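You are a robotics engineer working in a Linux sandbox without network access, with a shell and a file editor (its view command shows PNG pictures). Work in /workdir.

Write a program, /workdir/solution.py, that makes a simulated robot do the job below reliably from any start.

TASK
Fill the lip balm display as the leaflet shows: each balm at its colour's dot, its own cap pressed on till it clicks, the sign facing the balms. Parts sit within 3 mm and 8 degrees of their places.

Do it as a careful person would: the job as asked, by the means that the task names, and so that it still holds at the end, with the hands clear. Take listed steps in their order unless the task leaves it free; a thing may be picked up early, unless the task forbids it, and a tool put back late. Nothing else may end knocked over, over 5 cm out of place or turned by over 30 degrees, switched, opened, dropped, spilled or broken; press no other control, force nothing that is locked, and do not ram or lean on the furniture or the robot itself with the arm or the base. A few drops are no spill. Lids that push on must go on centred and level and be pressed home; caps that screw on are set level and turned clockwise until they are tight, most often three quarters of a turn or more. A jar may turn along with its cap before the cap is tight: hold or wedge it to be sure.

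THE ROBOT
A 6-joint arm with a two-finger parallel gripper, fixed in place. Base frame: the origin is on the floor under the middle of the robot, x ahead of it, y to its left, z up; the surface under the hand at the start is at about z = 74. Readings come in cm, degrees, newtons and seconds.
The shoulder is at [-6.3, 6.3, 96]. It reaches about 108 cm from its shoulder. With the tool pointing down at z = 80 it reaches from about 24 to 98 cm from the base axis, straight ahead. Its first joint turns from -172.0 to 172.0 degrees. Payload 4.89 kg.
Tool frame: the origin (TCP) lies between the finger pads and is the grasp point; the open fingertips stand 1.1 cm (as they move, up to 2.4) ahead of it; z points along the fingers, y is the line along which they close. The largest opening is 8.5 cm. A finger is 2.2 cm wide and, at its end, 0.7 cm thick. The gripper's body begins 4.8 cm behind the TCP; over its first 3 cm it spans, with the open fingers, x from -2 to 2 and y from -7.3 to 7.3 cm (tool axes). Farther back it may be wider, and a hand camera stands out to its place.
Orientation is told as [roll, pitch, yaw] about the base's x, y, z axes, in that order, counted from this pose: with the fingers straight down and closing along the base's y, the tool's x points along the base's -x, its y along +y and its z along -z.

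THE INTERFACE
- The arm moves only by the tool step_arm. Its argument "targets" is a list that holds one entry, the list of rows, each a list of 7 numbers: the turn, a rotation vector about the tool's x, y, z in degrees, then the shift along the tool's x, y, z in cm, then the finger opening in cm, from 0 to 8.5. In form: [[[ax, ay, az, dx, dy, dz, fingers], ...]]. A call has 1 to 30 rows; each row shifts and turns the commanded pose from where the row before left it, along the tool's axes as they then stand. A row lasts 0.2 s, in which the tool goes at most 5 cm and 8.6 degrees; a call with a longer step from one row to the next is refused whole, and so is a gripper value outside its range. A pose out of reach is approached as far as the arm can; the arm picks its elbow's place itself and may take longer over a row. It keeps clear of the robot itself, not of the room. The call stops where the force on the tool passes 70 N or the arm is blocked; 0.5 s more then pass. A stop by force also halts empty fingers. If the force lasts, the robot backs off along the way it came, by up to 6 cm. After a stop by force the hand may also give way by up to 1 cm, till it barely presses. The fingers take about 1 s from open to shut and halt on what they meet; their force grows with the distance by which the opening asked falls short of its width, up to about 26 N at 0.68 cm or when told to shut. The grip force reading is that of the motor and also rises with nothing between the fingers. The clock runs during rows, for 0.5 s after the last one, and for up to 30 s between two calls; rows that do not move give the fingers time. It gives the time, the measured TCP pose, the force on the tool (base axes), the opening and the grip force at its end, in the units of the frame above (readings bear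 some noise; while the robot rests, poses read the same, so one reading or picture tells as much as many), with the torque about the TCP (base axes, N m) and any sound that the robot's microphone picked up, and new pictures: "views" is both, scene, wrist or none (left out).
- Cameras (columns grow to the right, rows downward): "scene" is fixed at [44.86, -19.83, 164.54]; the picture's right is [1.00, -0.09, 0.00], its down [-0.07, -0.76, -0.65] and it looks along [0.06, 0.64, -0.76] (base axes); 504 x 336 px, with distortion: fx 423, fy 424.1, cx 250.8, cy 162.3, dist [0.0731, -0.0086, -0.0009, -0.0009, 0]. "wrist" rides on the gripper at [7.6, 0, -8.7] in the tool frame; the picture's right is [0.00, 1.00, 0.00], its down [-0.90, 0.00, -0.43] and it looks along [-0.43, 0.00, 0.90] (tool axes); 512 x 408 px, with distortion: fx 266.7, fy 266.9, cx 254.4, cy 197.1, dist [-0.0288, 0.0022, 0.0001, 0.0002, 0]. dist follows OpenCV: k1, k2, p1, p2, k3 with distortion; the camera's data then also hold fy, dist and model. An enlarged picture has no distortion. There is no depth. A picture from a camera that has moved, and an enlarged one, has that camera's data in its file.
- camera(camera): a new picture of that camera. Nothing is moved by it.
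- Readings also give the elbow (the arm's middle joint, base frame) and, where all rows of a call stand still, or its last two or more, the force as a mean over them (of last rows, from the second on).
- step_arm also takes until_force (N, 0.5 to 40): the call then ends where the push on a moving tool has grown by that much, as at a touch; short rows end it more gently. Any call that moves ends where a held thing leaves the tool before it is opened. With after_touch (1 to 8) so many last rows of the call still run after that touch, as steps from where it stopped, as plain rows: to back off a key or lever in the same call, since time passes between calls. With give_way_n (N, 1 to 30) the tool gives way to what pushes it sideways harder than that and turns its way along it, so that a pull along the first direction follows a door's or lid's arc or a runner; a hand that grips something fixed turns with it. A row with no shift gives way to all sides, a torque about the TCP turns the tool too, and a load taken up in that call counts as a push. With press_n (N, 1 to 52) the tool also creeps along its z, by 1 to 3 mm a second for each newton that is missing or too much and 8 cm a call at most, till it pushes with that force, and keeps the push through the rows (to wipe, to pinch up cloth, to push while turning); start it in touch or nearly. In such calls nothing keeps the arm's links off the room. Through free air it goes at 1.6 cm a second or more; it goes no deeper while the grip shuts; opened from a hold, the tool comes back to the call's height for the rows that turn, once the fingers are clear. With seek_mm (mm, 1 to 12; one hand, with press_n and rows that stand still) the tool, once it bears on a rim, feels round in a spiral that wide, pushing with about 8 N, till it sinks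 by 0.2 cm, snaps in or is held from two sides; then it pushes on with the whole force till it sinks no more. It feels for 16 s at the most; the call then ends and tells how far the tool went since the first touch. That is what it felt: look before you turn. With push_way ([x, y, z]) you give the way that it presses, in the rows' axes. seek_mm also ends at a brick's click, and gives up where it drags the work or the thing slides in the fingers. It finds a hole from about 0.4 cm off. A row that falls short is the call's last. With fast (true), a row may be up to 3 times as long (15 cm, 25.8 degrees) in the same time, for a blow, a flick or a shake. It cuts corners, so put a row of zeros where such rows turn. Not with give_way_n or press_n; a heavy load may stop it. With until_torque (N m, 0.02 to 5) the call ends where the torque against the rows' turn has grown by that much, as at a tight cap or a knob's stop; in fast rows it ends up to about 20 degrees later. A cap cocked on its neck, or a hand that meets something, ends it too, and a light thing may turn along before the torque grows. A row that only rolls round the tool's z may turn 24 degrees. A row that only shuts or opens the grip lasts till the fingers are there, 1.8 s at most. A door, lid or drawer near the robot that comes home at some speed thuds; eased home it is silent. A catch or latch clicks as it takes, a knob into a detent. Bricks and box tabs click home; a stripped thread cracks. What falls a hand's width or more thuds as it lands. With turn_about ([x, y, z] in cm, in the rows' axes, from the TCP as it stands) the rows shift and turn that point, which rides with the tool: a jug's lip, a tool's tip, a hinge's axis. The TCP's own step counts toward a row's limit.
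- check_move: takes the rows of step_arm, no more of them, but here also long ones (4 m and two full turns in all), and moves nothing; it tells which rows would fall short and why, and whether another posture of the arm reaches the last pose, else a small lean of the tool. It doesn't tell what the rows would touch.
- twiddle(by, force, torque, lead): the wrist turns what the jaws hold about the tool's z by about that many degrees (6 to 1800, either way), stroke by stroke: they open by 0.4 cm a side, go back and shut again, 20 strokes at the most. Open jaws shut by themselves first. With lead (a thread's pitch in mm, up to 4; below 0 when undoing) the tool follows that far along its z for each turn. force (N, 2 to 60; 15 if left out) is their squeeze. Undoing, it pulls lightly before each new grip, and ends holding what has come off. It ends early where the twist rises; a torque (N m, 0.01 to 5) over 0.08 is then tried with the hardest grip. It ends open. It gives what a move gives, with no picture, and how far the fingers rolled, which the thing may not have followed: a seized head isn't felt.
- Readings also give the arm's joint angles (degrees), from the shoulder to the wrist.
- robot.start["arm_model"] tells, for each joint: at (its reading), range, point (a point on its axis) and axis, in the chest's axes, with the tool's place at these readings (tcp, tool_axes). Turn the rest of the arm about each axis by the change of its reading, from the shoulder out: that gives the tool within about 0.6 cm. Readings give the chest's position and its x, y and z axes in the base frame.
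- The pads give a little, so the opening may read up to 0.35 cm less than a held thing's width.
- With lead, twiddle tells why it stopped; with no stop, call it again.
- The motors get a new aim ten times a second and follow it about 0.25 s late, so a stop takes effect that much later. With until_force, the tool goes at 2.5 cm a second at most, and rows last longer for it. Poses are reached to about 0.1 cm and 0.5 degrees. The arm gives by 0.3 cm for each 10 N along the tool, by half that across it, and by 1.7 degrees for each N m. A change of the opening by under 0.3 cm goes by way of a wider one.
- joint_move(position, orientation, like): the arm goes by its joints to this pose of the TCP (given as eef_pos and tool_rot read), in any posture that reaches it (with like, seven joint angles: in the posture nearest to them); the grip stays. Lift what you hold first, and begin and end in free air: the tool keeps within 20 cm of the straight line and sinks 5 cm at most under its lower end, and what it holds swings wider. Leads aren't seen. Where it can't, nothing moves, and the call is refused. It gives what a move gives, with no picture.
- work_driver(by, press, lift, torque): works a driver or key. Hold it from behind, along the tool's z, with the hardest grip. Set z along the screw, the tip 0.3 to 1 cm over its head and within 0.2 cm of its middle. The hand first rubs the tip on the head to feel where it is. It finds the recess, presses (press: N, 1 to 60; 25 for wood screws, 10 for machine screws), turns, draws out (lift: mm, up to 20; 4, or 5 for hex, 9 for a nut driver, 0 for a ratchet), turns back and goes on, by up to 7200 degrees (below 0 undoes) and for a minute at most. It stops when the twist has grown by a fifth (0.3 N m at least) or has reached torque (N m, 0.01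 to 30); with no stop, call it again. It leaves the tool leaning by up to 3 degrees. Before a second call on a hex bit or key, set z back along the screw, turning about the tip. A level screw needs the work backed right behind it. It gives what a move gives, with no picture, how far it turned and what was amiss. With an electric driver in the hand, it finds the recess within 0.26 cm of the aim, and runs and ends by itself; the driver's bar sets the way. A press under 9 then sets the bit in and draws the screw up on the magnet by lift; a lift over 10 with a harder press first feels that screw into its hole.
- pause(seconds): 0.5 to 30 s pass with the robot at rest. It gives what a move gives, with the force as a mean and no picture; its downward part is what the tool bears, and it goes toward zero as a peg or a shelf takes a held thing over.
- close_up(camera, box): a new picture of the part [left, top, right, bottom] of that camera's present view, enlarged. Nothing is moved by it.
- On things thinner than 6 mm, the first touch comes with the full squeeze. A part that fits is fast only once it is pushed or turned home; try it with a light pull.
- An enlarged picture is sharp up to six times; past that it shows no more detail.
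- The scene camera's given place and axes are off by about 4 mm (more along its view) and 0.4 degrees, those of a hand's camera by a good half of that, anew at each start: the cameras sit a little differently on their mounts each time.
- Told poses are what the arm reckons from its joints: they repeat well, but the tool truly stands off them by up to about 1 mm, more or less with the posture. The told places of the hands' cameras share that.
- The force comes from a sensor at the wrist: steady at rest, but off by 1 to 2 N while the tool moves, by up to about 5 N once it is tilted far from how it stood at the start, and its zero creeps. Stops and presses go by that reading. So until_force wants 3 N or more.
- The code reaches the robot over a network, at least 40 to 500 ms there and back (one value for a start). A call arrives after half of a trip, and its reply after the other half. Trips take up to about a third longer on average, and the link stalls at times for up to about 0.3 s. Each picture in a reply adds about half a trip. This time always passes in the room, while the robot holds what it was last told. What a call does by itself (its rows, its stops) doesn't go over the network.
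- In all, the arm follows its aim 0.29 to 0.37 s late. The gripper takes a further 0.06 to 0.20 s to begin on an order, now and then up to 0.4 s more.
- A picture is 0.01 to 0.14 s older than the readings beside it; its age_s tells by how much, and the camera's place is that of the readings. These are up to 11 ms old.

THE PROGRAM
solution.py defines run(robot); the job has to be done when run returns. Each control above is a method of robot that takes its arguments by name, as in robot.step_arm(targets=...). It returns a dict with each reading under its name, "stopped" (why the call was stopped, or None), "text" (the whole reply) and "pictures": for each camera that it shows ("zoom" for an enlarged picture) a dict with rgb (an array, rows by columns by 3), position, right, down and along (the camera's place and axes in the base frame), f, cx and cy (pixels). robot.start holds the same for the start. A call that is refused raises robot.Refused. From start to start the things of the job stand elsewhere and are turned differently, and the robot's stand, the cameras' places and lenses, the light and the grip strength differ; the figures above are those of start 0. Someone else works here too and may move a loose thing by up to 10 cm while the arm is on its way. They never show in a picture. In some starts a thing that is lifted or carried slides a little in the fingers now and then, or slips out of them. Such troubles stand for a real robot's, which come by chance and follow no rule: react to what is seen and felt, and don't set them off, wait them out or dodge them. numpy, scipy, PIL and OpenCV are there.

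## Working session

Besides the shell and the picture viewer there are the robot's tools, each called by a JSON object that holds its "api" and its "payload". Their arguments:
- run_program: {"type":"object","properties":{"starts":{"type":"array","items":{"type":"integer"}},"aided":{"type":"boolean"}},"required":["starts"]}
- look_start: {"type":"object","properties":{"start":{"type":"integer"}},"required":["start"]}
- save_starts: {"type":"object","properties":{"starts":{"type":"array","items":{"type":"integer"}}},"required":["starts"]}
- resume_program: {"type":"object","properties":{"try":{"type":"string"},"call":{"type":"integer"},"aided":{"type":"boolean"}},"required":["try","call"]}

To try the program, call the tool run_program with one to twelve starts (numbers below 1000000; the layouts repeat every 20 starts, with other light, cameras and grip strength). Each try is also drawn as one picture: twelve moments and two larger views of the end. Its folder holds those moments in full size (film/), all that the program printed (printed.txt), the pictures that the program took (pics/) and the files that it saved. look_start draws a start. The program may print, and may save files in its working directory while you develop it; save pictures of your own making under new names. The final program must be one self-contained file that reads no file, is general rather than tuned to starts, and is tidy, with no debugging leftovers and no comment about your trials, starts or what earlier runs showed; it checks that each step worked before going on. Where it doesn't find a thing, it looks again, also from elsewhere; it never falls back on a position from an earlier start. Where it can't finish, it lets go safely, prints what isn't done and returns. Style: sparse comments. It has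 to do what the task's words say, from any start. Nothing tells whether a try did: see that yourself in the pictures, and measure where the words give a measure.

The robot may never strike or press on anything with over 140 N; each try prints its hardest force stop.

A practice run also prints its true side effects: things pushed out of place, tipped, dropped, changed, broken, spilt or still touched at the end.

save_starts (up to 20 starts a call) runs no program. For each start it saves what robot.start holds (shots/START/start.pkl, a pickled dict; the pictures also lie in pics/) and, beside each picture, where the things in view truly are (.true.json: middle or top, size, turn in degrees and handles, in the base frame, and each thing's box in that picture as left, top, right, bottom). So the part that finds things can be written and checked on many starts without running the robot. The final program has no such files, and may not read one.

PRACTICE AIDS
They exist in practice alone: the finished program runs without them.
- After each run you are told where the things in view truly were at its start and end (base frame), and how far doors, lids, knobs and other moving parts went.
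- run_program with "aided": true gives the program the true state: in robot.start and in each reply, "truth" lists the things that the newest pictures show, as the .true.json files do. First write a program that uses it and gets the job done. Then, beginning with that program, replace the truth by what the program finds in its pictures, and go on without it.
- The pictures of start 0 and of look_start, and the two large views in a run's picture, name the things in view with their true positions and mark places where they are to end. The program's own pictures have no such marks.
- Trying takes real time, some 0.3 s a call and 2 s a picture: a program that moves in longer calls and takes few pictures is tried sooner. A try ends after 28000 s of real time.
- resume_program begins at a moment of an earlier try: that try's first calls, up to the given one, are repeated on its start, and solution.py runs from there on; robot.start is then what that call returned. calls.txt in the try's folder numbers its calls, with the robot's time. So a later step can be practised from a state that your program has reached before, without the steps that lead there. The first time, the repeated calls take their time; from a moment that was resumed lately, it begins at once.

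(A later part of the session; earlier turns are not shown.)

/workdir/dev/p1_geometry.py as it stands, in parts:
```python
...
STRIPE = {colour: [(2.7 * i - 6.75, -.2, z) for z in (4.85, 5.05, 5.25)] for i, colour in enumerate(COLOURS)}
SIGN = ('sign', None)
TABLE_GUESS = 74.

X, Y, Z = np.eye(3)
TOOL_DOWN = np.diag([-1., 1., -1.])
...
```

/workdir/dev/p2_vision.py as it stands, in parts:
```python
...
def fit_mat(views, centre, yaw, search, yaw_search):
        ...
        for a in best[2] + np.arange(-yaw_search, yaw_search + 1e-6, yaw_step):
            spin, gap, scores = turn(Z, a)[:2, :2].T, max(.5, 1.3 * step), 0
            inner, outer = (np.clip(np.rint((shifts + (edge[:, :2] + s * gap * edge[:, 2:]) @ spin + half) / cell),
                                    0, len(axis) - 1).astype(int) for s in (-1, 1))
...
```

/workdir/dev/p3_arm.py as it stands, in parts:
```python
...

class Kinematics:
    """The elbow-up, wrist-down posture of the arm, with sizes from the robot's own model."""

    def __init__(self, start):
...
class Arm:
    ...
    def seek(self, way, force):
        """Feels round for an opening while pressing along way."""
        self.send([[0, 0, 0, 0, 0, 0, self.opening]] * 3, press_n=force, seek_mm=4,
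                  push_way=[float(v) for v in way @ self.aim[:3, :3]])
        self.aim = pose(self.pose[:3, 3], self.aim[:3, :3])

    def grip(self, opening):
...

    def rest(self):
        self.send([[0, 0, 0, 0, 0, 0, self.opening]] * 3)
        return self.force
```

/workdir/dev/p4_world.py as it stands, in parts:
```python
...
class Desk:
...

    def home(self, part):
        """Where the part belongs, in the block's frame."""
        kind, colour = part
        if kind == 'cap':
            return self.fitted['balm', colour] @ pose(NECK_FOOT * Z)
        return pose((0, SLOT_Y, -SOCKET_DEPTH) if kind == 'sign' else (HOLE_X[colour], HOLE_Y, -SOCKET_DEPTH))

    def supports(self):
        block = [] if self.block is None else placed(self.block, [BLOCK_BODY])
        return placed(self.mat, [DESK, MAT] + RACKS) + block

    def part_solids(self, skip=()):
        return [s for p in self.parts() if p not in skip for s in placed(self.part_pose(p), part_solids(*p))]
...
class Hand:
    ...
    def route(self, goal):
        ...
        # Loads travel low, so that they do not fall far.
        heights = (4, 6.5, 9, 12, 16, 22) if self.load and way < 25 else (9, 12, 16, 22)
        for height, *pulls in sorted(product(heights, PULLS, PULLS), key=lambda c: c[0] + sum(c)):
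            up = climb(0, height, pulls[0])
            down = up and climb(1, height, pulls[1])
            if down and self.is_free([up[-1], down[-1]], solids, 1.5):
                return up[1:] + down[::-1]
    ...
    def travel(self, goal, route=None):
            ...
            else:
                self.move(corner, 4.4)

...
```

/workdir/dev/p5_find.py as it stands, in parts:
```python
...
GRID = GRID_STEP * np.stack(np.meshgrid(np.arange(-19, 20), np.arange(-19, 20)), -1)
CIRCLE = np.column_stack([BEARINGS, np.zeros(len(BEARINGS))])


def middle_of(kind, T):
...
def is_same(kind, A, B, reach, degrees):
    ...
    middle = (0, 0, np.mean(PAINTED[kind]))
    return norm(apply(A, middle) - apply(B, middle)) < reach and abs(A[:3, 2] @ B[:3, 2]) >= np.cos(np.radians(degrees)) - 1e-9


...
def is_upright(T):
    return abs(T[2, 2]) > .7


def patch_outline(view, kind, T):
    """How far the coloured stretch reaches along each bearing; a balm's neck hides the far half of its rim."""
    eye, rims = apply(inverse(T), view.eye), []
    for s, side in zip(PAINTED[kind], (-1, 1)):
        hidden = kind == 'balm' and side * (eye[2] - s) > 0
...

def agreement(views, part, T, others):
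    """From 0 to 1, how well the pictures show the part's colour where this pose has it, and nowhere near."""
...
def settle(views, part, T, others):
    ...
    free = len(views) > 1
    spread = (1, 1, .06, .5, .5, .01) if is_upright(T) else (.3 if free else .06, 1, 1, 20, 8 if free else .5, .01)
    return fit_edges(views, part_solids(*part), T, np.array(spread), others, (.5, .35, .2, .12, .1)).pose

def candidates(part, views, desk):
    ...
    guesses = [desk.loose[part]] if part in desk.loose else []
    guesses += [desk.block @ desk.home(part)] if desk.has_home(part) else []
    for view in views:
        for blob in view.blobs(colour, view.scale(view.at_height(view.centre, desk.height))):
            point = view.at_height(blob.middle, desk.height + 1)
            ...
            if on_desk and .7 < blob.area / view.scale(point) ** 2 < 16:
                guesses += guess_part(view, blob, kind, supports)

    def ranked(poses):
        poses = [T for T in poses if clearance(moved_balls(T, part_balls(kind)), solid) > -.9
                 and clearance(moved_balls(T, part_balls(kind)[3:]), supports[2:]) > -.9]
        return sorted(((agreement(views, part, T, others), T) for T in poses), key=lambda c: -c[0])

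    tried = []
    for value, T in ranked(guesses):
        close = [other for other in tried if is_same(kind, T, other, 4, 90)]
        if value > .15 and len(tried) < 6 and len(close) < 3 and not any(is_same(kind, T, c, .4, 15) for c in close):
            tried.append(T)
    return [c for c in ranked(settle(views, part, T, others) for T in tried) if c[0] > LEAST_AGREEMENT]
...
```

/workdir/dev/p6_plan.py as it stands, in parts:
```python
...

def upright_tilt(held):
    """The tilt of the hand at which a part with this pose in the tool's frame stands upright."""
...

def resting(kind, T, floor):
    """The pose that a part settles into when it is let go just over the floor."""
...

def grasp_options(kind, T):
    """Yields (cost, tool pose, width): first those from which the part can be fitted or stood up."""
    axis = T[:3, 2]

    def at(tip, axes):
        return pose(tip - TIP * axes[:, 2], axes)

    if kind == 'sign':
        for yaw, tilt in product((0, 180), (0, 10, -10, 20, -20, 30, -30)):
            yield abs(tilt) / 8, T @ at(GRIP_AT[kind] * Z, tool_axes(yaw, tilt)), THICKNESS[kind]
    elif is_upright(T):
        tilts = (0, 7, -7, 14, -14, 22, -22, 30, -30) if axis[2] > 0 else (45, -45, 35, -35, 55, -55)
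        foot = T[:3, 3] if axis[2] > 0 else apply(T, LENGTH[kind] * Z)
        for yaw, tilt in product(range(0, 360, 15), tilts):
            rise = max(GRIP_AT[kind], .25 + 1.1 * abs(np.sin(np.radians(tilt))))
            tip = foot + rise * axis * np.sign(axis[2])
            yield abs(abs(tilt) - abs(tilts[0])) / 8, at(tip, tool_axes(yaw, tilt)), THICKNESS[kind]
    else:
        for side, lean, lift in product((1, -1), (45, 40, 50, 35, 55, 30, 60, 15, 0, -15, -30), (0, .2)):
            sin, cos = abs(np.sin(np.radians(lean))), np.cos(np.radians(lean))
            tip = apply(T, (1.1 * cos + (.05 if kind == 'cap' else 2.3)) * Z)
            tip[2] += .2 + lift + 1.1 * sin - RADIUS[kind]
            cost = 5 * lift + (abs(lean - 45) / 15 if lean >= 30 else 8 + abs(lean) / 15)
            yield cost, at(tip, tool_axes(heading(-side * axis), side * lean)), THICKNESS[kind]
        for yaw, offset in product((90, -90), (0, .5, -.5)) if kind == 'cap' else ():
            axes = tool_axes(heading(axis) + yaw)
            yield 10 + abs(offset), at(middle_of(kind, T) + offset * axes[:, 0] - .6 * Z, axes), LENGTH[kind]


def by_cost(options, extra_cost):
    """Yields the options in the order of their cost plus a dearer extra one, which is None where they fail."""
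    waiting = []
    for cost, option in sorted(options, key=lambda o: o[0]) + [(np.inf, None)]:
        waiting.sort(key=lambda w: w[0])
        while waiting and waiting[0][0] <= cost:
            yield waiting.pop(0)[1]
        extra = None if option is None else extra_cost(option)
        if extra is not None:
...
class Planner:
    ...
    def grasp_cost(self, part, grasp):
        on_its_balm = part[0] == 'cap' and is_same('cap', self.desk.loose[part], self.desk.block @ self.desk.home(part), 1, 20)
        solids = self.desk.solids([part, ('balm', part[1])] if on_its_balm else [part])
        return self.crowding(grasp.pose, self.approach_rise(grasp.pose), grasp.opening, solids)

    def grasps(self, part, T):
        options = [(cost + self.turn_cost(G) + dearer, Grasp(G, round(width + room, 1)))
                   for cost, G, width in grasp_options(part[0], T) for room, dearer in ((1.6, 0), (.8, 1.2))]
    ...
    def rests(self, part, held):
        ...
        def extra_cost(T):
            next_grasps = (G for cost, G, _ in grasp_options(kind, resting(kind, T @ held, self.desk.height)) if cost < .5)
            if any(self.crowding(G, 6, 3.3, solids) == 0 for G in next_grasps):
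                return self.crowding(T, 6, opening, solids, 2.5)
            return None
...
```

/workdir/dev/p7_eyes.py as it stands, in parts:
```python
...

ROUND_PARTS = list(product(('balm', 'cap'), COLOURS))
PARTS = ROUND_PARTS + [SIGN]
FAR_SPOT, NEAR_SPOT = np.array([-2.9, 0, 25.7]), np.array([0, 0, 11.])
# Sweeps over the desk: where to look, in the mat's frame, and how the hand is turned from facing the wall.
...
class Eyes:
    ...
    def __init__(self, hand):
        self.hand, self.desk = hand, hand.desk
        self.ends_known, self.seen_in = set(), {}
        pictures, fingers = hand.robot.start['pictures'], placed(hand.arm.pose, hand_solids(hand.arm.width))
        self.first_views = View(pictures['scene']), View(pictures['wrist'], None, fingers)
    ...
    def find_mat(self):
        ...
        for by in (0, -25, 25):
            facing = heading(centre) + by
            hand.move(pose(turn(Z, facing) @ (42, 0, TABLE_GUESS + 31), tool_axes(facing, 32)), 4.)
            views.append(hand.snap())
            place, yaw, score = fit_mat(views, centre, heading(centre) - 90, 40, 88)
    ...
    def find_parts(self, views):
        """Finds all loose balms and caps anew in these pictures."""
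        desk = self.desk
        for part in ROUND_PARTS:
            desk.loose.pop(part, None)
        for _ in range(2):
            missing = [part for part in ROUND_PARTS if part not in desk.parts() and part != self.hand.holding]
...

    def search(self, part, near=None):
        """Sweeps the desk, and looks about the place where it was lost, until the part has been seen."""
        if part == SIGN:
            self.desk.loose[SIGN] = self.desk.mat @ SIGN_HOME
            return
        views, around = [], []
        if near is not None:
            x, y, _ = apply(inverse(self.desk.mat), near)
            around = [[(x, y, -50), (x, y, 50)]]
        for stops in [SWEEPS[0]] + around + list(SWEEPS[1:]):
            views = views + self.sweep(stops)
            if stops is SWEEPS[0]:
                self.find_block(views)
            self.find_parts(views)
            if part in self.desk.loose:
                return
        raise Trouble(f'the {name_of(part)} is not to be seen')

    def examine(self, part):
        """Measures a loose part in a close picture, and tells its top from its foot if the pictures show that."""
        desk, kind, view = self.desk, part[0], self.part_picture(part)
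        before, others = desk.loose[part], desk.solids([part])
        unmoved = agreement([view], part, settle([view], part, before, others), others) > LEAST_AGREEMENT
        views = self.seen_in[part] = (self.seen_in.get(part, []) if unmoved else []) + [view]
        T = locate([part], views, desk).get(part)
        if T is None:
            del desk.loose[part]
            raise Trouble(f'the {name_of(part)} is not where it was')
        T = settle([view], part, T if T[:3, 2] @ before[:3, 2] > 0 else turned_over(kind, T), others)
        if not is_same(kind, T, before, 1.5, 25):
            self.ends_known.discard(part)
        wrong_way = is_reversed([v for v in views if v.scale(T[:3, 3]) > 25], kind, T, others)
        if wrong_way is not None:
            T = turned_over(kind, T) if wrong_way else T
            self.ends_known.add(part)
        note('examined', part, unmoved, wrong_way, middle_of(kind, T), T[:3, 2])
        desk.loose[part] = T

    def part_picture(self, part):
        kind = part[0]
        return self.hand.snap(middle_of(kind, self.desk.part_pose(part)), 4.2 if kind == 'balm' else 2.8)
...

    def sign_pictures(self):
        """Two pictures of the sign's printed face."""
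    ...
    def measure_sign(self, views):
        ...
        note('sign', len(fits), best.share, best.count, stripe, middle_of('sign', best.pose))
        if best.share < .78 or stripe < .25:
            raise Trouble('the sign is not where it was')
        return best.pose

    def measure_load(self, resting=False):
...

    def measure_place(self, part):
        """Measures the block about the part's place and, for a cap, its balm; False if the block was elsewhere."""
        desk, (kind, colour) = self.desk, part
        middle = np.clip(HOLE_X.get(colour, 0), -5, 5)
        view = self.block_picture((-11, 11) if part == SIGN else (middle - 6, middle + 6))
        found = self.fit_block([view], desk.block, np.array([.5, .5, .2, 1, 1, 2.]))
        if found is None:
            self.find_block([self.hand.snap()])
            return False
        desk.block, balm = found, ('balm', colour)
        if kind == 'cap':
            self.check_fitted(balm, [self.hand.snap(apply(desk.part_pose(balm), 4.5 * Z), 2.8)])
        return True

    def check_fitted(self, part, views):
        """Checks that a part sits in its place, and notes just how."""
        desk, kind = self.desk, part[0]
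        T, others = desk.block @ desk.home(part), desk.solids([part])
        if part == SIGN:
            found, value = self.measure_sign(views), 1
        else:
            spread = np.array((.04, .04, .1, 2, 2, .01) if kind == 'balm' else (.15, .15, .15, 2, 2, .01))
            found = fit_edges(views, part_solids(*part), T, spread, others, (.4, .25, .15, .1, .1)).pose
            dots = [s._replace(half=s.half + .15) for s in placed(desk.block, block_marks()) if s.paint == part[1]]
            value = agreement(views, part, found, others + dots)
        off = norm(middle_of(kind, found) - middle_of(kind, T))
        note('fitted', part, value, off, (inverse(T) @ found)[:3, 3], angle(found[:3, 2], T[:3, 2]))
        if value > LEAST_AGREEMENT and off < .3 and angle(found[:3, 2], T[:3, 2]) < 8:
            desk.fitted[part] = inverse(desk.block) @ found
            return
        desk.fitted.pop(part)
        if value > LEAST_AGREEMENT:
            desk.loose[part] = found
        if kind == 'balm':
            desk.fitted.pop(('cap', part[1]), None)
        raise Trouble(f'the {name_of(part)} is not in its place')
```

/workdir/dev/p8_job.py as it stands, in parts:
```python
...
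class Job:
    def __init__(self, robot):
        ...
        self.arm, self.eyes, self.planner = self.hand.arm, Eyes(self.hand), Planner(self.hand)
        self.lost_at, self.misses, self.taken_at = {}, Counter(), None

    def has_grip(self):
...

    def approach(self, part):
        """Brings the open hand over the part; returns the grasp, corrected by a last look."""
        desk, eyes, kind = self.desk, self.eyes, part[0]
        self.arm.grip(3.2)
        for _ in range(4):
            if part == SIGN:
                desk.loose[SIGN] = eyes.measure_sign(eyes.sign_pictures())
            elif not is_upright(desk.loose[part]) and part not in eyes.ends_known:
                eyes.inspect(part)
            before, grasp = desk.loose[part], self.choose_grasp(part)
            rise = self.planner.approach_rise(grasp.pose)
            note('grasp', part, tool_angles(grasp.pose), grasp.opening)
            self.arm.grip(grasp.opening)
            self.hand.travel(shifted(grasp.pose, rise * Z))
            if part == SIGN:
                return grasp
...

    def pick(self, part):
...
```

View /workdir/pics/a.png

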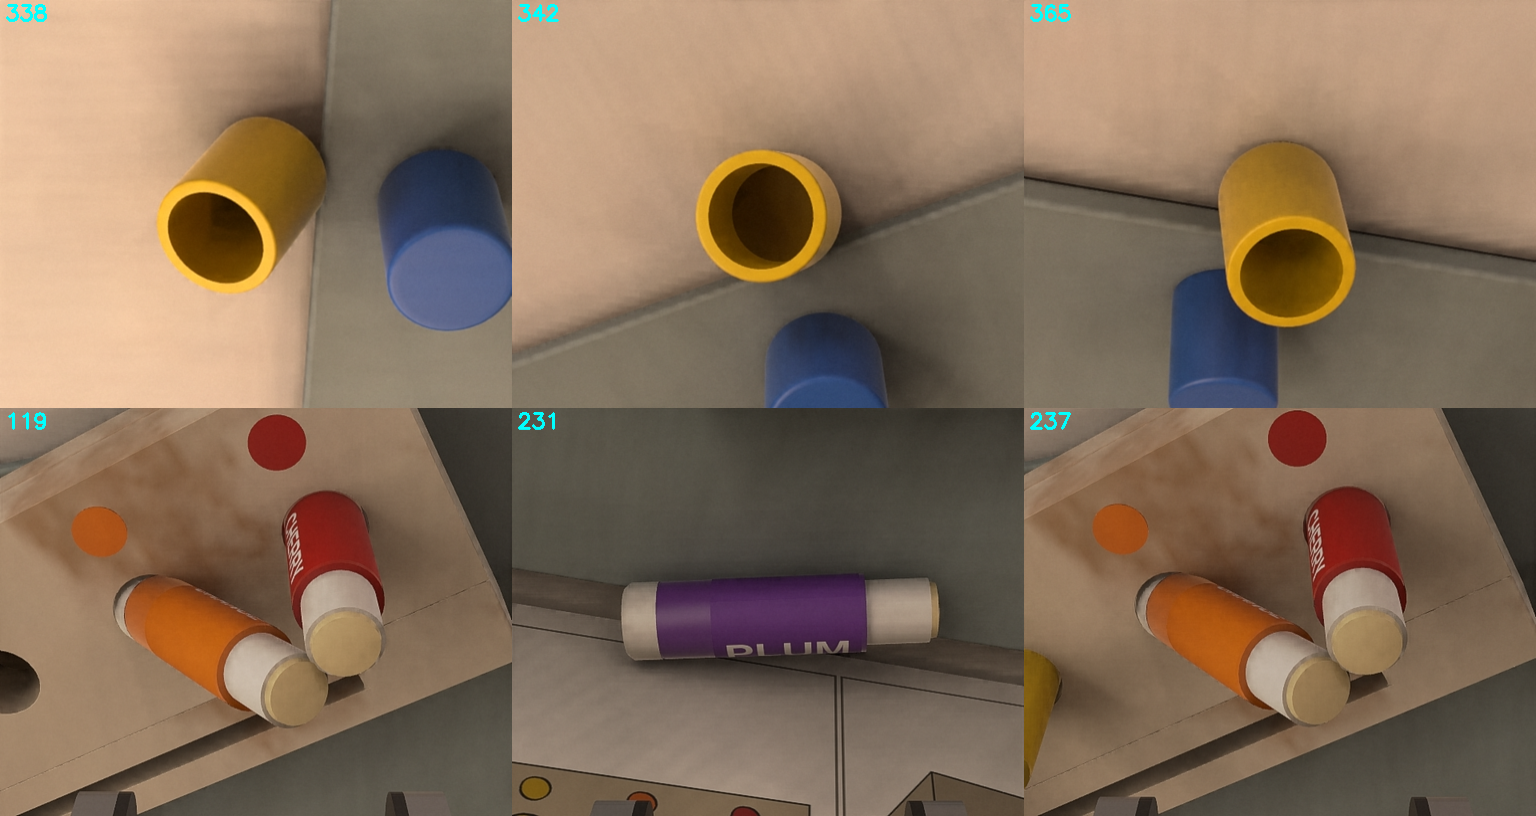

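```bash
cd /workdir && cp -r dev /tmp/dev_bak1 && python3 - <<'E'
import re
def sub(f,a,b,n=1):
    s=open('dev/'+f).read(); assert s.count(a)>=1,(f,a); assert n!=1 or s.count(a)==1,(f,a,s.count(a)); open('dev/'+f,'w').write(s.replace(a,b))

# ---- arm
sub('p3_arm.py','''        self.send([[0, 0, 0, 0, 0, 0, self.opening]] * 3, press_n=force, seek_mm=4,
                  push_way=[float(v) for v in way @ self.aim[:3, :3]])
        self.aim = pose(self.pose[:3, 3], self.aim[:3, :3])
''','''        stopped = self.send([[0, 0, 0, 0, 0, 0, self.opening]] * 3, press_n=force, seek_mm=4,
                            push_way=[float(v) for v in way @ self.aim[:3, :3]])
        self.aim = pose(self.pose[:3, 3] + (0 if stopped else GIVE * force) * way, self.aim[:3, :3])
''')
sub('p3_arm.py','''
    def rest(self):
        self.send([[0, 0, 0, 0, 0, 0, self.opening]] * 3)
        return self.force
''','')
sub('p3_arm.py','''the arm

class Kinematics''','''the arm

# How far the arm yields to each newton.
GIVE = .035


class Kinematics''')

# ---- world
sub('p4_world.py','''    def home(self, part):
        """Where the part belongs, in the block's frame."""
        kind, colour = part
        if kind == 'cap':
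            return self.fitted['balm', colour] @ pose(NECK_FOOT * Z)
        return pose((0, SLOT_Y, -SOCKET_DEPTH) if kind == 'sign' else (HOLE_X[colour], HOLE_Y, -SOCKET_DEPTH))
''','''    def home(self, part):
        """Where the part belongs, in the block's frame; a cap follows the lean of its balm."""
        kind, colour = part
        if kind == 'cap':
            return self.fitted.get(('balm', colour), self.home(('balm', colour))) @ pose(NECK_FOOT * Z)
        return pose((0, SLOT_Y, -SOCKET_DEPTH) if kind == 'sign' else (HOLE_X[colour], HOLE_Y, -SOCKET_DEPTH))

    def is_home(self, part, T):
        offset = inverse(self.block @ self.home(part)) @ T
        return (norm(offset[:2, 3]) < (.7 if part[0] == 'cap' else .35) and abs(offset[2, 3]) < .35
                and angle(offset[:3, 2], Z) < 10 and (part != SIGN or offset[1, 1] > 0))
''')
sub('p4_world.py','''        heights = (4, 6.5, 9, 12, 16, 22) if self.load and way < 25 else (9, 12, 16, 22)
        for height, *pulls in sorted(product(heights, PULLS, PULLS), key=lambda c: c[0] + sum(c)):
            up = climb(0, height, pulls[0])
            down = up and climb(1, height, pulls[1])
''','''        heights = (3.5, 6.5, 9, 12, 16, 22) if self.load else (9, 12, 16, 22)
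        ways = {(h, h, a, b) for h, a, b in product(heights, PULLS, PULLS)}
        ways |= {(g, h, 0, 0) for g, h in product(heights[:4], repeat=2) if self.load}
        for first, last, *pulls in sorted(ways, key=lambda w: ((w[0] + w[1]) / 2 + w[2] + w[3], w)):
            up = climb(0, first, pulls[0])
            down = up and climb(1, last, pulls[1])
''')
sub('p4_world.py','self.move(corner, 4.4)','self.move(corner, 3.4 if self.load else 4.4)')

# ---- finding
sub('p5_find.py','''CIRCLE = np.column_stack([BEARINGS, np.zeros(len(BEARINGS))])
''','''CIRCLE = np.column_stack([BEARINGS, np.zeros(len(BEARINGS))])
SLOPES = [turn(Z, yaw) @ turn(Y, tilt) @ Z for tilt in range(6, 80, 14) for yaw in range(0, 360, 20)]
''')
sub('p5_find.py','''    return norm(apply(A, middle) - apply(B, middle)) < reach and abs(A[:3, 2] @ B[:3, 2]) >= np.cos(np.radians(degrees)) - 1e-9
''','''    between = angle(A[:3, 2], B[:3, 2])
    return norm(apply(A, middle) - apply(B, middle)) < reach and min(between, 180 - between) <= degrees
''')
sub('p5_find.py','''    return abs(T[2, 2]) > .7

''','''    return abs(T[2, 2]) > .7


def is_leaning(T):
    return .19 < abs(T[2, 2]) < .998

''')
sub('p5_find.py','''def agreement(views, part, T, others):''','''def guess_leaning(sightings, kind, desk):
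    """Poses at any slope and height, where the lines of sight to two patches meet over the desk."""
    middle, fixed = np.mean(PAINTED[kind]), desk.solids(ROUND_PARTS)
    centres, found = [], []
    for pair in combinations(sorted(sightings, key=lambda s: -s[1].area)[:12], 2):
        eyes, rays = np.array([v.eye for v, _ in pair]), np.array([v.rays(blob.middle) for v, blob in pair])
        depths = np.linalg.lstsq(rays.T * (1, -1), eyes[1] - eyes[0], rcond=None)[0]
        a, b = eyes + depths[:, None] * rays
        centre = (a + b) / 2
        if (angle(*rays) < 15 or norm(a - b) > .7 or centre[2] > desk.height + 11
                or clearance(np.r_[centre, 0][None], fixed) < .4 or any(norm(centre - c) < .5 for c in centres)):
            continue
        centres.append(centre)
        found.append(min((along(centre - axis * middle, axis) for axis in SLOPES), key=lambda T: sum(
            abs(blob.outline - patch_outline(view, kind, T)).mean() / view.scale(centre) for view, blob in pair)))
    return found


def agreement(views, part, T, others):''')
sub('p5_find.py','''    spread = (1, 1, .06, .5, .5, .01) if is_upright(T) else (.3 if free else .06, 1, 1, 20, 8 if free else .5, .01)
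''','''    if is_leaning(T):
        spread = (1, 1, 1, 20, 20, .01) if free else (.06, .06, .06, .5, .5, .01)
    elif is_upright(T):
        spread = (1, 1, .06, .5, .5, .01)
    else:
        spread = (.3 if free else .06, 1, 1, 20, 8 if free else .5, .01)
''')
sub('p5_find.py','''    guesses += [desk.block @ desk.home(part)] if desk.has_home(part) else []
    for view in views:''','''    guesses += [desk.block @ desk.home(part)] if desk.has_home(part) else []
    sightings = []
    for view in views:''')
sub('p5_find.py','''                guesses += guess_part(view, blob, kind, supports)

''','''                sightings.append((view, blob))
                guesses += guess_part(view, blob, kind, supports)
    guesses += guess_leaning(sightings, kind, desk)

''')
sub('p5_find.py','''        return sorted(((agreement(views, part, T, others), T) for T in poses), key=lambda c: -c[0])
''','''        values = [agreement(views, part, T, others) * (.88 if is_leaning(T) else 1) for T in poses]
        return sorted(zip(values, poses), key=lambda c: -c[0])
''')
sub('p5_find.py','''        close = [other for other in tried if is_same(kind, T, other, 4, 90)]
        if value > .15 and len(tried) < 6 and len(close) < 3 and not any(is_same(kind, T, c, .4, 15) for c in close):
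''','''        close = [other for other in tried if is_same(kind, T, other, 4, 90) and is_leaning(T) == is_leaning(other)]
        if value > .15 and len(tried) < 8 and len(close) < 3 and not any(is_same(kind, T, c, .4, 15) for c in close):
''')
sub('p7_eyes.py','''ROUND_PARTS = list(product(('balm', 'cap'), COLOURS))
PARTS = ROUND_PARTS + [SIGN]
''','')
sub('p1_geometry.py','''SIGN = ('sign', None)
''','''SIGN = ('sign', None)
ROUND_PARTS = list(product(('balm', 'cap'), COLOURS))
PARTS = ROUND_PARTS + [SIGN]
''')

# ---- planning
s=open('dev/p6_plan.py').read()
a=s.index('def upright_tilt'); b=s.index('def resting')
s=s[:a]+'''def is_endwise(held):
    return abs(held[1, 2]) > .45


def upright_tilt(held):
    """The tilt of the hand at which a part with this pose in the tool's frame stands upright."""
    axis = TOOL_DOWN @ held[:3, 2]
    return 90. if is_endwise(held) else np.degrees(np.arctan2(axis[0], axis[2]))


def in_hand(tool, T, kind):
    """The pose that a part takes in the tool's frame once the pads have centred it."""
    held = inverse(tool) @ T
    if is_endwise(held):
        axis = Y * np.sign(held[1, 2])
        return along(middle_of(kind, held) * (1, 0, 1) - axis * LENGTH[kind] / 2, axis)
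    z, y = unit(held[:3, 2] * (1, 0, 1)), Y * (np.sign(held[1, 1]) if kind == 'sign' else 1)
    return pose(held[:3, 3] * (1, 0, 1), np.column_stack([np.cross(y, z), y, z]))


'''+s[b:]
a=s.index('def grasp_options'); b=s.index('def by_cost')
s=s[:a]+'''def grasp_options(kind, T):
    """Yields (cost, tool pose, width); cheapest are those from which the part can be fitted or stood up."""
    axis, width = T[:3, 2], THICKNESS[kind]

    def at(tip, axes, width=width):
        return pose(tip - tip_ahead(max(width, 1.7)) * axes[:, 2], axes), width

    if kind == 'sign':
        for yaw, tilt in product((0, 180), (0, 10, -10, 20, -20, 30, -30)):
            yield abs(tilt) / 8, *at(apply(T, GRIP_AT[kind] * Z), T[:3, :3] @ tool_axes(yaw, tilt))
    elif is_upright(T):
        tilts = (0, 7, -7, 14, -14, 22, -22, 30, -30) if axis[2] > 0 else (45, -45, 35, -35, 55, -55, 15, -15)
        foot = T[:3, 3] if axis[2] > 0 else apply(T, LENGTH[kind] * Z)
        for lift, tilt, yaw in product((0, .6), tilts, range(0, 360, 15)):
            axes, rise = tool_axes(yaw, tilt), max(GRIP_AT[kind], .25 + 1.1 * abs(np.sin(np.radians(tilt))))
            cost = abs(abs(tilt) - tilts[0]) / 8 + 8 * lift + 30 * max(0, abs(axes[:, 1] @ axis) - .06)
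            yield cost, *at(foot + (rise + lift) * axis * np.sign(axis[2]), axes)
    else:
        leans, slides = (45, 40, 50, 35, 55, 30, 60, 15, 0, -15, -30), (0, -2, 1.5) if kind == 'balm' else (0,)
        for slide, roll, lift, side, lean in product(slides, (0, 15, -15), (0, .2, .45), (1, -1), leans):
            sin, cos = abs(np.sin(np.radians(lean))), np.cos(np.radians(lean))
            tip = apply(T, (1.1 * cos + (.05 if kind == 'cap' else 2.3) + slide) * Z)
            tip[2] += .2 + lift + 1.1 * sin - RADIUS[kind] + abs(roll) / 50
            cost = abs(lean - 45) / 15 if lean >= 30 else 8 + abs(lean) / 15
            axes = tool_axes(heading(-side * axis), side * lean, roll)
            yield cost + 5 * lift + 3 * abs(slide) + abs(roll) / 2, *at(tip, axes)
        # Where it lies against something, it is taken by its ends or askew, to be laid down in the open.
        yaws = (90, -90) if kind == 'balm' else [yaw for yaw in range(0, 360, 15) if yaw % 180]
        for yaw, tilt, offset, lift in product(yaws, (0, 15, -15, 30, -30), (0, .5, -.5, .9, -.9), (0, .3)):
            axes = tool_axes(heading(axis) + yaw, tilt)
            across = abs(axes[:, 1] @ axis)
            tip = middle_of(kind, T) + offset * unit(axes[:, 0] * (1, 1, 0)) + (lift + abs(tilt) / 54 - .6) * Z
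            cost = (10 if kind == 'cap' else 20) + 6 * (across < .99) + 2 * abs(offset) + abs(tilt) / 15 + 5 * lift
            yield cost, *at(tip, axes, LENGTH[kind] * across + width * np.sqrt(1.001 - across ** 2))


'''+s[b:]
open('dev/p6_plan.py','w').write(s)
sub('p6_plan.py','''        on_its_balm = part[0] == 'cap' and is_same('cap', self.desk.loose[part], self.desk.block @ self.desk.home(part), 1, 20)
        solids = self.desk.solids([part, ('balm', part[1])] if on_its_balm else [part])
''','''        desk = self.desk
        on_its_balm = part[0] == 'cap' and is_same('cap', desk.loose[part], desk.block @ desk.home(part), 2.2, 30)
        solids = desk.solids([part, ('balm', part[1])] if on_its_balm else [part])
''')
sub('p6_plan.py','''Grasp(G, round(width + room, 1)))''','''Grasp(G, round(min(width + room, 8.5), 1)))''')
sub('p6_plan.py','''            next_grasps = (G for cost, G, _ in grasp_options(kind, resting(kind, T @ held, self.desk.height)) if cost < .5)
            if any(self.crowding(G, 6, 3.3, solids) == 0 for G in next_grasps):
''','''            next_grasps = islice(grasp_options(kind, resting(kind, T @ held, self.desk.height)), 48)
            if any(self.crowding(G, 6, 3.3, solids) == 0 for cost, G, _ in next_grasps if cost < .5):
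''')

# ---- looking
sub('p7_eyes.py','''            hand.move(pose(turn(Z, facing) @ (42, 0, TABLE_GUESS + 31), tool_axes(facing, 32)), 4.)
''','''            spot = hand.arm.kinematics.base * (1, 1, 0) + turn(Z, facing) @ (47, 0, TABLE_GUESS + 31)
            hand.move(pose(spot, tool_axes(facing, 32)), 4.)
''')
sub('p7_eyes.py','''            facing = heading(centre) + by
''','''            facing = heading(centre - hand.arm.kinematics.base) + by
''')
sub('p2_vision.py','''            spin, gap, scores = turn(Z, a)[:2, :2].T, max(.5, 1.3 * step), 0
''','''            spin, gap, scores = turn(Z, a)[:2, :2].T, max(.5, 1.3 * step), np.zeros(len(shifts))
''')
s=open('dev/p7_eyes.py').read()
a=s.index('    def search(self'); b=s.index('    def sign_pictures')
s=s[:a]+'''    def search(self, part, near=None):
        """Sweeps the desk, and looks about the place where it was lost; returns whether the part was seen."""
        if part == SIGN:
            return self.find_sign()
        views, around = [], []
        if near is not None:
            x, y, _ = apply(inverse(self.desk.mat), near)
            around = [[(x, y, -50), (x, y, 50)]]
        for stops in [SWEEPS[0]] + around + list(SWEEPS[1:]):
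            views = views + self.sweep(stops)
            if stops is SWEEPS[0]:
                self.find_block(views)
            self.find_parts(views)
            if part in self.desk.loose:
                self.inspect(part)
                return True
        return False

    def part_picture(self, part):
        kind = part[0]
        return self.hand.snap(middle_of(kind, self.desk.part_pose(part)), 4.2 if kind == 'balm' else 2.8)

    def measure_loose(self, part, views):
        """Measures a loose part, and tells its top from its foot if the pictures show that."""
        desk, kind = self.desk, part[0]
        before, others = desk.loose[part], desk.solids([part])
        T = locate([part], views, desk).get(part)
        if T is None:
            del desk.loose[part]
            raise Trouble(f'the {name_of(part)} is not where it was')
        T = settle(views[-1:], part, T if T[:3, 2] @ before[:3, 2] > 0 else turned_over(kind, T), others)
        if not is_same(kind, T, before, 1.5, 25):
            self.ends_known.discard(part)
        wrong_way = is_reversed([v for v in views if v.scale(T[:3, 3]) > 25], kind, T, others)
        if wrong_way is not None:
            T = turned_over(kind, T) if wrong_way else T
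            self.ends_known.add(part)
        note('examined', part, len(views), wrong_way, middle_of(kind, T), T[:3, 2])
        desk.loose[part], self.seen_in[part] = T, views

    def examine(self, part):
        """Takes one more close look at a loose part, which may have been moved."""
        view, T, others = self.part_picture(part), self.desk.loose[part], self.desk.solids([part])
        if view.shows(apply(T, part_balls(part[0])[:, :3]), others).any():
            unmoved = agreement([view], part, settle([view], part, T, others), others) > LEAST_AGREEMENT
            self.measure_loose(part, (self.seen_in.get(part, []) if unmoved else []) + [view])

    def inspect(self, part):
        """Looks at a lying or fallen part from several sides until it is clear which end is its top."""
        T, views = self.desk.loose[part], []
        middle = middle_of(part[0], T)
        yaws = [heading(T[:3, 2]) + by for by in (0, 180, 90, 270)]
        for yaw in sorted(yaws, key=lambda yaw: abs(wrap(yaw - heading(middle)))):
            if self.look_from(middle, NEAR_SPOT, yaw, (10, 20, 0, -10), [part]):
                views = views + [self.part_picture(part)]
                if len(views) > 1:
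                    self.measure_loose(part, views)
                    if part in self.ends_known:
                        return

    def find_sign(self):
        """Looks whether the sign has fallen back into its holder or into the slot."""
        desk = self.desk
        for T in (desk.mat @ SIGN_HOME, desk.block @ desk.home(SIGN)):
            desk.loose[SIGN] = T
            if self.measure_sign(self.sign_pictures()) is not None:
                return True
        del desk.loose[SIGN]
        return False

'''+s[b:]
a=s.index('    def measure_place')
s=s[:a]+'''    def measure_place(self, part):
        """Measures the block about the part's place and, for a cap, its balm; False if the hand had to leave."""
        desk, (kind, colour) = self.desk, part
        middle = np.clip(HOLE_X.get(colour, 0), -5, 5)
        view = self.block_picture((-11, 11) if part == SIGN else (middle - 6, middle + 6))
        found = self.fit_block([view], desk.block, np.array([.5, .5, .2, 1, 1, 2.]))
        if found is None:
            self.find_block([self.hand.snap()])
            return False
        desk.block, balm = found, ('balm', colour)
        if kind == 'cap':
            found = self.measure_fitted(balm, [self.hand.snap(apply(desk.part_pose(balm), 4.5 * Z), 2.8)])
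            if found is not None:
                desk.fitted[balm] = inverse(desk.block) @ found
            elif balm not in self.confirmed:
                self.check_fitted(balm, [])
                self.confirmed.add(balm)
                return False
        return True

    def measure_fitted(self, part, views):
        """The part's pose, if these pictures show it in its place."""
        desk, kind = self.desk, part[0]
        if part == SIGN:
            found = self.measure_sign(views)
            return found if found is not None and desk.is_home(part, found) else None
        T, others = desk.block @ desk.home(part), desk.solids([part])
        spread = np.array((.04, .04, .1, 2, 2, .01) if kind == 'balm' else (.15, .15, .15, 2, 2, .01))
        found = fit_edges(views, part_solids(*part), T, spread, others, (.4, .25, .15, .1, .1)).pose
        dots = [s._replace(half=s.half + .15) for s in placed(desk.block, block_marks()) if s.paint == part[1]]
        value = agreement(views, part, found, others + dots)
        note('fitted', part, value, (inverse(T) @ found)[:3, 3], angle(found[:3, 2], T[:3, 2]))
        return found if value > LEAST_AGREEMENT and desk.is_home(part, found) else None

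    def check_fitted(self, part, views):
        """Checks that a part sits in its place; where these pictures leave doubt, looks from other sides."""
        desk = self.desk
        if self.measure_fitted(part, views) is not None:
            return
        middle = apply(desk.part_pose(part), (0 if part[0] == 'cap' else 4) * Z)
        for by in () if part == SIGN else (0, 60, -60, 180):
            if (self.look_from(middle, NEAR_SPOT, heading(desk.block[:3, 1]) + by, (20, 10, 0), desk.parts())
                    and self.measure_fitted(part, [self.part_picture(part)]) is not None):
                return
        del desk.fitted[part]
        if part[0] == 'balm':
            desk.fitted.pop(('cap', part[1]), None)
        raise Trouble(f'the {name_of(part)} is not in its place')
'''
open('dev/p7_eyes.py','w').write(s)
sub('p7_eyes.py','''        self.ends_known, self.seen_in = set(), {}
''','''        self.ends_known, self.confirmed, self.seen_in = set(), set(), {}
''')
sub('p7_eyes.py','''        if best.share < .78 or stripe < .25:
            raise Trouble('the sign is not where it was')
        return best.pose
''','''        return best.pose if best.share > .78 and stripe > .25 else None
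''')

# ---- job
s=open('dev/p8_job.py').read()
a=s.index('    def approach('); b=s.index('    def let_go(')
s=s[:a]+'''    def approach(self, part):
        """Brings the open hand over the part; returns the grasp, corrected by a last look."""
        desk, eyes, kind = self.desk, self.eyes, part[0]
        self.arm.grip(3.2)
        for _ in range(4):
            if part == SIGN:
                eyes.examine_sign()
            elif abs(desk.loose[part][2, 2]) < .998 and part not in eyes.ends_known:
                eyes.inspect(part)
            before, grasp = desk.loose[part], self.choose_grasp(part)
            rise = self.planner.approach_rise(grasp.pose)
            note('grasp', part, tool_angles(grasp.pose), grasp.opening)
            self.arm.grip(min(grasp.opening, 3.6))
            self.hand.travel(shifted(grasp.pose, rise * Z))
            self.arm.grip(grasp.opening)
            if part == SIGN:
                return grasp
            eyes.examine(part)
            now = desk.loose[part]
            grasp = grasp._replace(pose=shifted(grasp.pose, middle_of(kind, now) - middle_of(kind, before)))
            if (now[:3, 2] @ before[:3, 2] > 0 and is_same(kind, now, before, 1.2, 10 if kind == 'cap' else 6)
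                    and self.planner.grasp_cost(part, grasp) is not None):
                return grasp
        raise Trouble(f'the {name_of(part)} does not look the same twice')

    def grasp(self, part):
        """Closes the fingers on the part; returns the pose that it had."""
        hand, arm, kind = self.hand, self.arm, part[0]
        grasp = self.approach(part)
        rise = self.planner.approach_rise(grasp.pose)
        hand.move(shifted(grasp.pose, (rise - 1) * Z))
        hand.move(shifted(grasp.pose, .5 * Z), .5, until_force=6)
        if self.feel(grasp.pose, 4, .1):
            hand.rise(.15)
        arm.grip(0.)
        T = self.desk.loose.pop(part)
        note('gripped', arm.width, arm.force)
        self.eyes.forget(part)
        held = in_hand(arm.pose, T, kind)
        if arm.width < .15 or not -.4 < arm.width - (LENGTH if is_endwise(held) else THICKNESS)[kind] < .45:
            arm.grip(grasp.opening)
            raise Trouble(f'the {name_of(part)} is not between the fingers')
        hand.load, self.taken_at = (part, held), arm.aim
        self.eyes.measure_load(resting=True)
        return T

'''+s[b:]
a=s.index('    def insert('); b=s.index('    def check_display')
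s=s[:a]+'''    def push_home(self, part, seat, up):
        """Pushes the held part down until it bears or, if it is a cap, clicks."""
        is_cap = part[0] == 'cap'
        self.feel(shifted(seat, (-1.3 if is_cap else -.7) * up), 15 if is_cap else 5)
        if is_cap and not self.arm.sounds:
            self.feel(shifted(self.arm.aim, -1.2 * up), 22)

    def release(self, part, up):
        hand, arm = self.hand, self.arm
        hand.move(shifted(arm.aim, up * GIVE * max(arm.force @ up, 0)))
        self.let_go(.9)
        self.desk.fitted[part] = self.desk.home(part)
        hand.move(shifted(arm.aim, 5 * up), 1.5)
        if part != SIGN:
            self.eyes.check_fitted(part, [self.eyes.part_picture(part)])

    def insert(self, part, seat):
        hand, arm, kind = self.hand, self.arm, part[0]
        up, mouth = (self.desk.block @ self.desk.home(part))[:3, 2], TRAVEL[kind]

        def at(height):
            return shifted(seat, height * up)

        def height():
            return (arm.pose - seat)[:3, 3] @ up

        arm.sounds.clear()
        hand.move(at(max(height(), mouth + .8)), 1.)
        if self.feel(at(mouth + .4), 5, .3) or self.feel(at(.6), 8):
            arm.seek(-up, 9)
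            note('sought', height(), arm.reading['stopped'], (arm.pose - at(height()))[:3, 3])
            seat = shifted(seat, (arm.pose - at(height()))[:3, 3])
        if height() < mouth - .4:
            self.push_home(part, seat, up)
        note('seated', height(), arm.force, arm.sounds)
        if not (arm.sounds if kind == 'cap' else height() < mouth - .7):
            self.misses[part] += 1
            hand.move(at(height() + mouth + HOVER), 1.)
            raise Trouble(f'the {name_of(part)} does not go home')
        self.release(part, up)

    def advance(self, part):
        """Takes the part one step on: into its place, or onto the desk where it is easier to take."""
        desk, hand = self.desk, self.hand
        if not hand.load:
            if part not in desk.loose and not self.eyes.search(part, self.lost_at.get(part)):
                self.tries[part] += 3
                raise Trouble(f'the {name_of(part)} is not to be seen')
            self.lost_at[part] = desk.loose[part][:3, 3]
            T = self.grasp(part)
            if desk.is_home(part, T):
                self.arm.sounds.clear()
                self.push_home(part, self.arm.aim, T[:3, 2])
                self.release(part, T[:3, 2])
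                return
            hand.rise(4.5 if is_upright(T) else 3)
        seat = self.line_up(part) if part == SIGN or desk.has_home(part) and self.misses[part] < 2 else None
        if seat is not None:
            self.insert(part, seat)
        elif part == SIGN:
            raise Trouble('no way to the slot')
        else:
            self.set_down()

'''+s[b:]
a=s.index('    def next_part(')
s=s[:a]+'''    def next_part(self):
        """Balms come first, then caps, then the sign; of each kind, those that stand and have given no trouble."""
        desk, tries = self.desk, self.tries
        left = [part for part in PARTS if part not in desk.fitted and desk.has_home(part) and tries[part] < MOST_TRIES]
        due = [part for part in left if part[0] == left[0][0]]
        return min(due, default=None, key=lambda p: (tries[p] // 3, p in desk.loose and not is_upright(desk.loose[p])))

    def work(self):
        """Returns whether the display was seen to be as the desk's notes have it."""
        if not any(self.attempt(self.get_bearings) for _ in range(3)):
            return False
        tries = self.tries
        while tries[None] < 5:
            part = self.hand.holding or self.next_part()
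            tries[part] += 1
            if part is None:
                if self.attempt(self.check_display):
                    return True
            elif tries[part] <= MOST_TRIES:
                self.attempt(self.advance, part)
            elif not self.attempt(self.put_back) and tries[part] > MOST_TRIES + 2:
                self.lower_and_let_go()
        return False

    def lower_and_let_go(self):
        arm = self.arm
        arm.line(shifted(arm.aim, (self.desk.height - self.hand.lowest(arm.aim)) * Z), .4, until_force=5)
        self.let_go(1.6)
        self.recover()


def run(robot):
    job, checked = Job(robot), False
    try:
        checked = job.work()
    finally:
        if job.hand.load:
            job.lower_and_let_go()
        job.recover()
        left = [name_of(part) for part in PARTS if part not in job.desk.fitted]
        if left:
            print('not in place: ' + ', '.join(left))
        print('the display is filled' if checked and not left else 'the job is not done, or could not be checked')
'''
open('dev/p8_job.py','w').write(s)
sub('p8_job.py','''        self.lost_at, self.misses, self.taken_at = {}, Counter(), None
''','''        self.tries, self.misses, self.lost_at, self.taken_at = Counter(), Counter(), {}, None
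''')
sub('p8_job.py','self.arm.grip(round(self.arm.width + room, 1))','self.arm.grip(round(min(self.arm.width + room, 8.5), 1))')
sub('p8_job.py','''        except (Trouble, self.arm.robot.Refused) as trouble:
''','''        except Exception as trouble:
            note('TRACE', '' if isinstance(trouble, Trouble) else __import__('traceback').format_exc())
''')
sub('p7_eyes.py','''    def find_sign(self):''','''    def examine_sign(self):
        self.desk.loose[SIGN] = self.measure_sign(self.sign_pictures())
        if self.desk.loose[SIGN] is None:
            del self.desk.loose[SIGN]
            raise Trouble('the sign is not where it was')

    def find_sign(self):''')
E
sh dev/build.sh; python3 dev/t9.py 2>&1 | cut -c1-220
```

```text
0 0 rb:-45>45(6s),-0>-0(5s) oc:45>-45(6s),-0>-0(4s)  s:-0>-0(10s) views 2 11.1s
0 1 rb:15>15(4s),-45>45(6s),-0>-0(5s) oc:-35>45(6s),-0>-0(4s)  s:-0>-0(10s) views 2 8.8s
1 0  s:-0>-0(13s) views 2 5.5s
2 0 gc:-0>-0(6s),45>-45(7s),-0>-0(5s)  s:-0>-0(6s) views 2 7.9s
2 1 gc:-0>-0(7s),-45>45(6s),-0>-0(4s)  s:-0>-0(6s) views 2 7.3s
3 0 gb:-45>45(6s),-0>-0(4s) oc:-30>45(6s),-0>-0(5s) bc:-40>45(6s),-0>-0(4s)  s:-0>-0(9s) views 2 7.8s
3 1 gb:45>-45(6s),-0>-0(4s) oc:45>-45(6s),-0>-0(4s) bc:40>-50(6s),-0>-0(4s)  s:-0>-0(9s) views 2 7.2s
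4 0  s:-0>-0(5s) views 2 4.7s
5 0 rc:-35>45(6s),-0>-0(5s) oc:45>-45(6s),-0>-0(5s)  s:-0>-0(7s) views 2 5.5s
5 1 rc:45>-45(6s),-0>-0(5s) oc:-35>45(6s),-0>-0(5s)  s:-0>-0(7s) views 2 6.8s
6 0 ob:-45>45(6s),-0>-0(7s)  s:-0>-0(11s) views 2 8.0s
6 1 ob:-45>45(6s),-0>-0(8s)  s:-0>-0(11s) views 2 7.8s
7 0 yc:45>-45(6s),-0>-0(4s)  s:-0>-0(10s) views 2 7.5s
7 1 yc:-35>45(6s),-0>-0(4s)  s:-0>-0(10s) views 2 7.8s
8 0 pb:45>-45(6s),-0>-0(4s)  s:-0>-0(7s) views 2 5.4s
8 1 pb:-45>45(6s),-0>-0(5s)  s:-0>-0(7s) views 2 6.4s
9 0 rb:-45>45(6s),-0>-0(5s) rc:45>-45(6s),-0>-0(4s)  s:-0>-0(8s) views 2 8.4s
9 1 rb:-45>45(6s),-0>-0(5s) rc:-35>45(6s),-0>-0(4s)  s:-0>-0(8s) views 2 7.5s
10 0  s:-0>-0(5s) views 2 6.9s
11 0 rb:-45>46(6s),-0>-0(4s) gb:-45>45(6s),-0>-0(6s) yc:45>-45(6s),-0>-0(5s)  s:-0>-0(9s) views 2 9.5s
11 1 rb:-45>45(6s),-0>-0(4s) gb:30>-60(6s),-0>-0(6s) yc:-35>45(6s),-0>-0(5s)  s:-0>-0(9s) views 2 9.4s
12 0  s:-0>-0(6s) views 2 6.5s
13 0  s:-0>-0(6s) views 2 5.9s
14 0 ob:45>-45(6s),-0>-0(4s)  s:-0>-0(9s) views 2 6.4s
14 1 ob:30>-60(6s),-0>-0(5s)  s:-0>-0(9s) views 2 11.5s
15 0  s:-0>-0(5s) views 2 6.4s
16 0 gb:35>-55(6s),-0>-0(4s) gc:-35>45(6s),-0>-0(5s)  s:-0>-0(9s) views 2 5.7s
16 1 gb:-45>45(6s),-0>-0(4s) gc:45>-45(6s),-0>-0(5s)  s:-0>-0(9s) views 2 6.5s
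17 0 ob:-45>45(6s),-0>-0(7s) pb:45>-45(6s),-0>-0(4s) pc:45>-45(6s),-0>-0(5s)  s:-0>-0(13s) views 2 8.2s
17 1 ob:-35>55(6s),-0>-0(7s) pb:-45>45(6s),-0>-0(4s) pc:-35>45(6s),-0>-0(5s)  s:-0>-0(13s) views 2 7.6s
18 0 gb:45>-45(6s),-0>-0(5s) pb:-45>45(6s),-0>-0(7s) pc:-35>45(6s),-0>-0(4s)  s:-0>-0(5s) views 2 9.5s
18 1 gb:-45>45(6s),-0>-0(6s) pb:45>-45(6s),-0>-0(7s) pc:45>-45(6s),-0>-0(4s)  s:-0>-0(5s) views 2 9.5s
19 0  s:-0>-0(8s) views 2 4.8s
```

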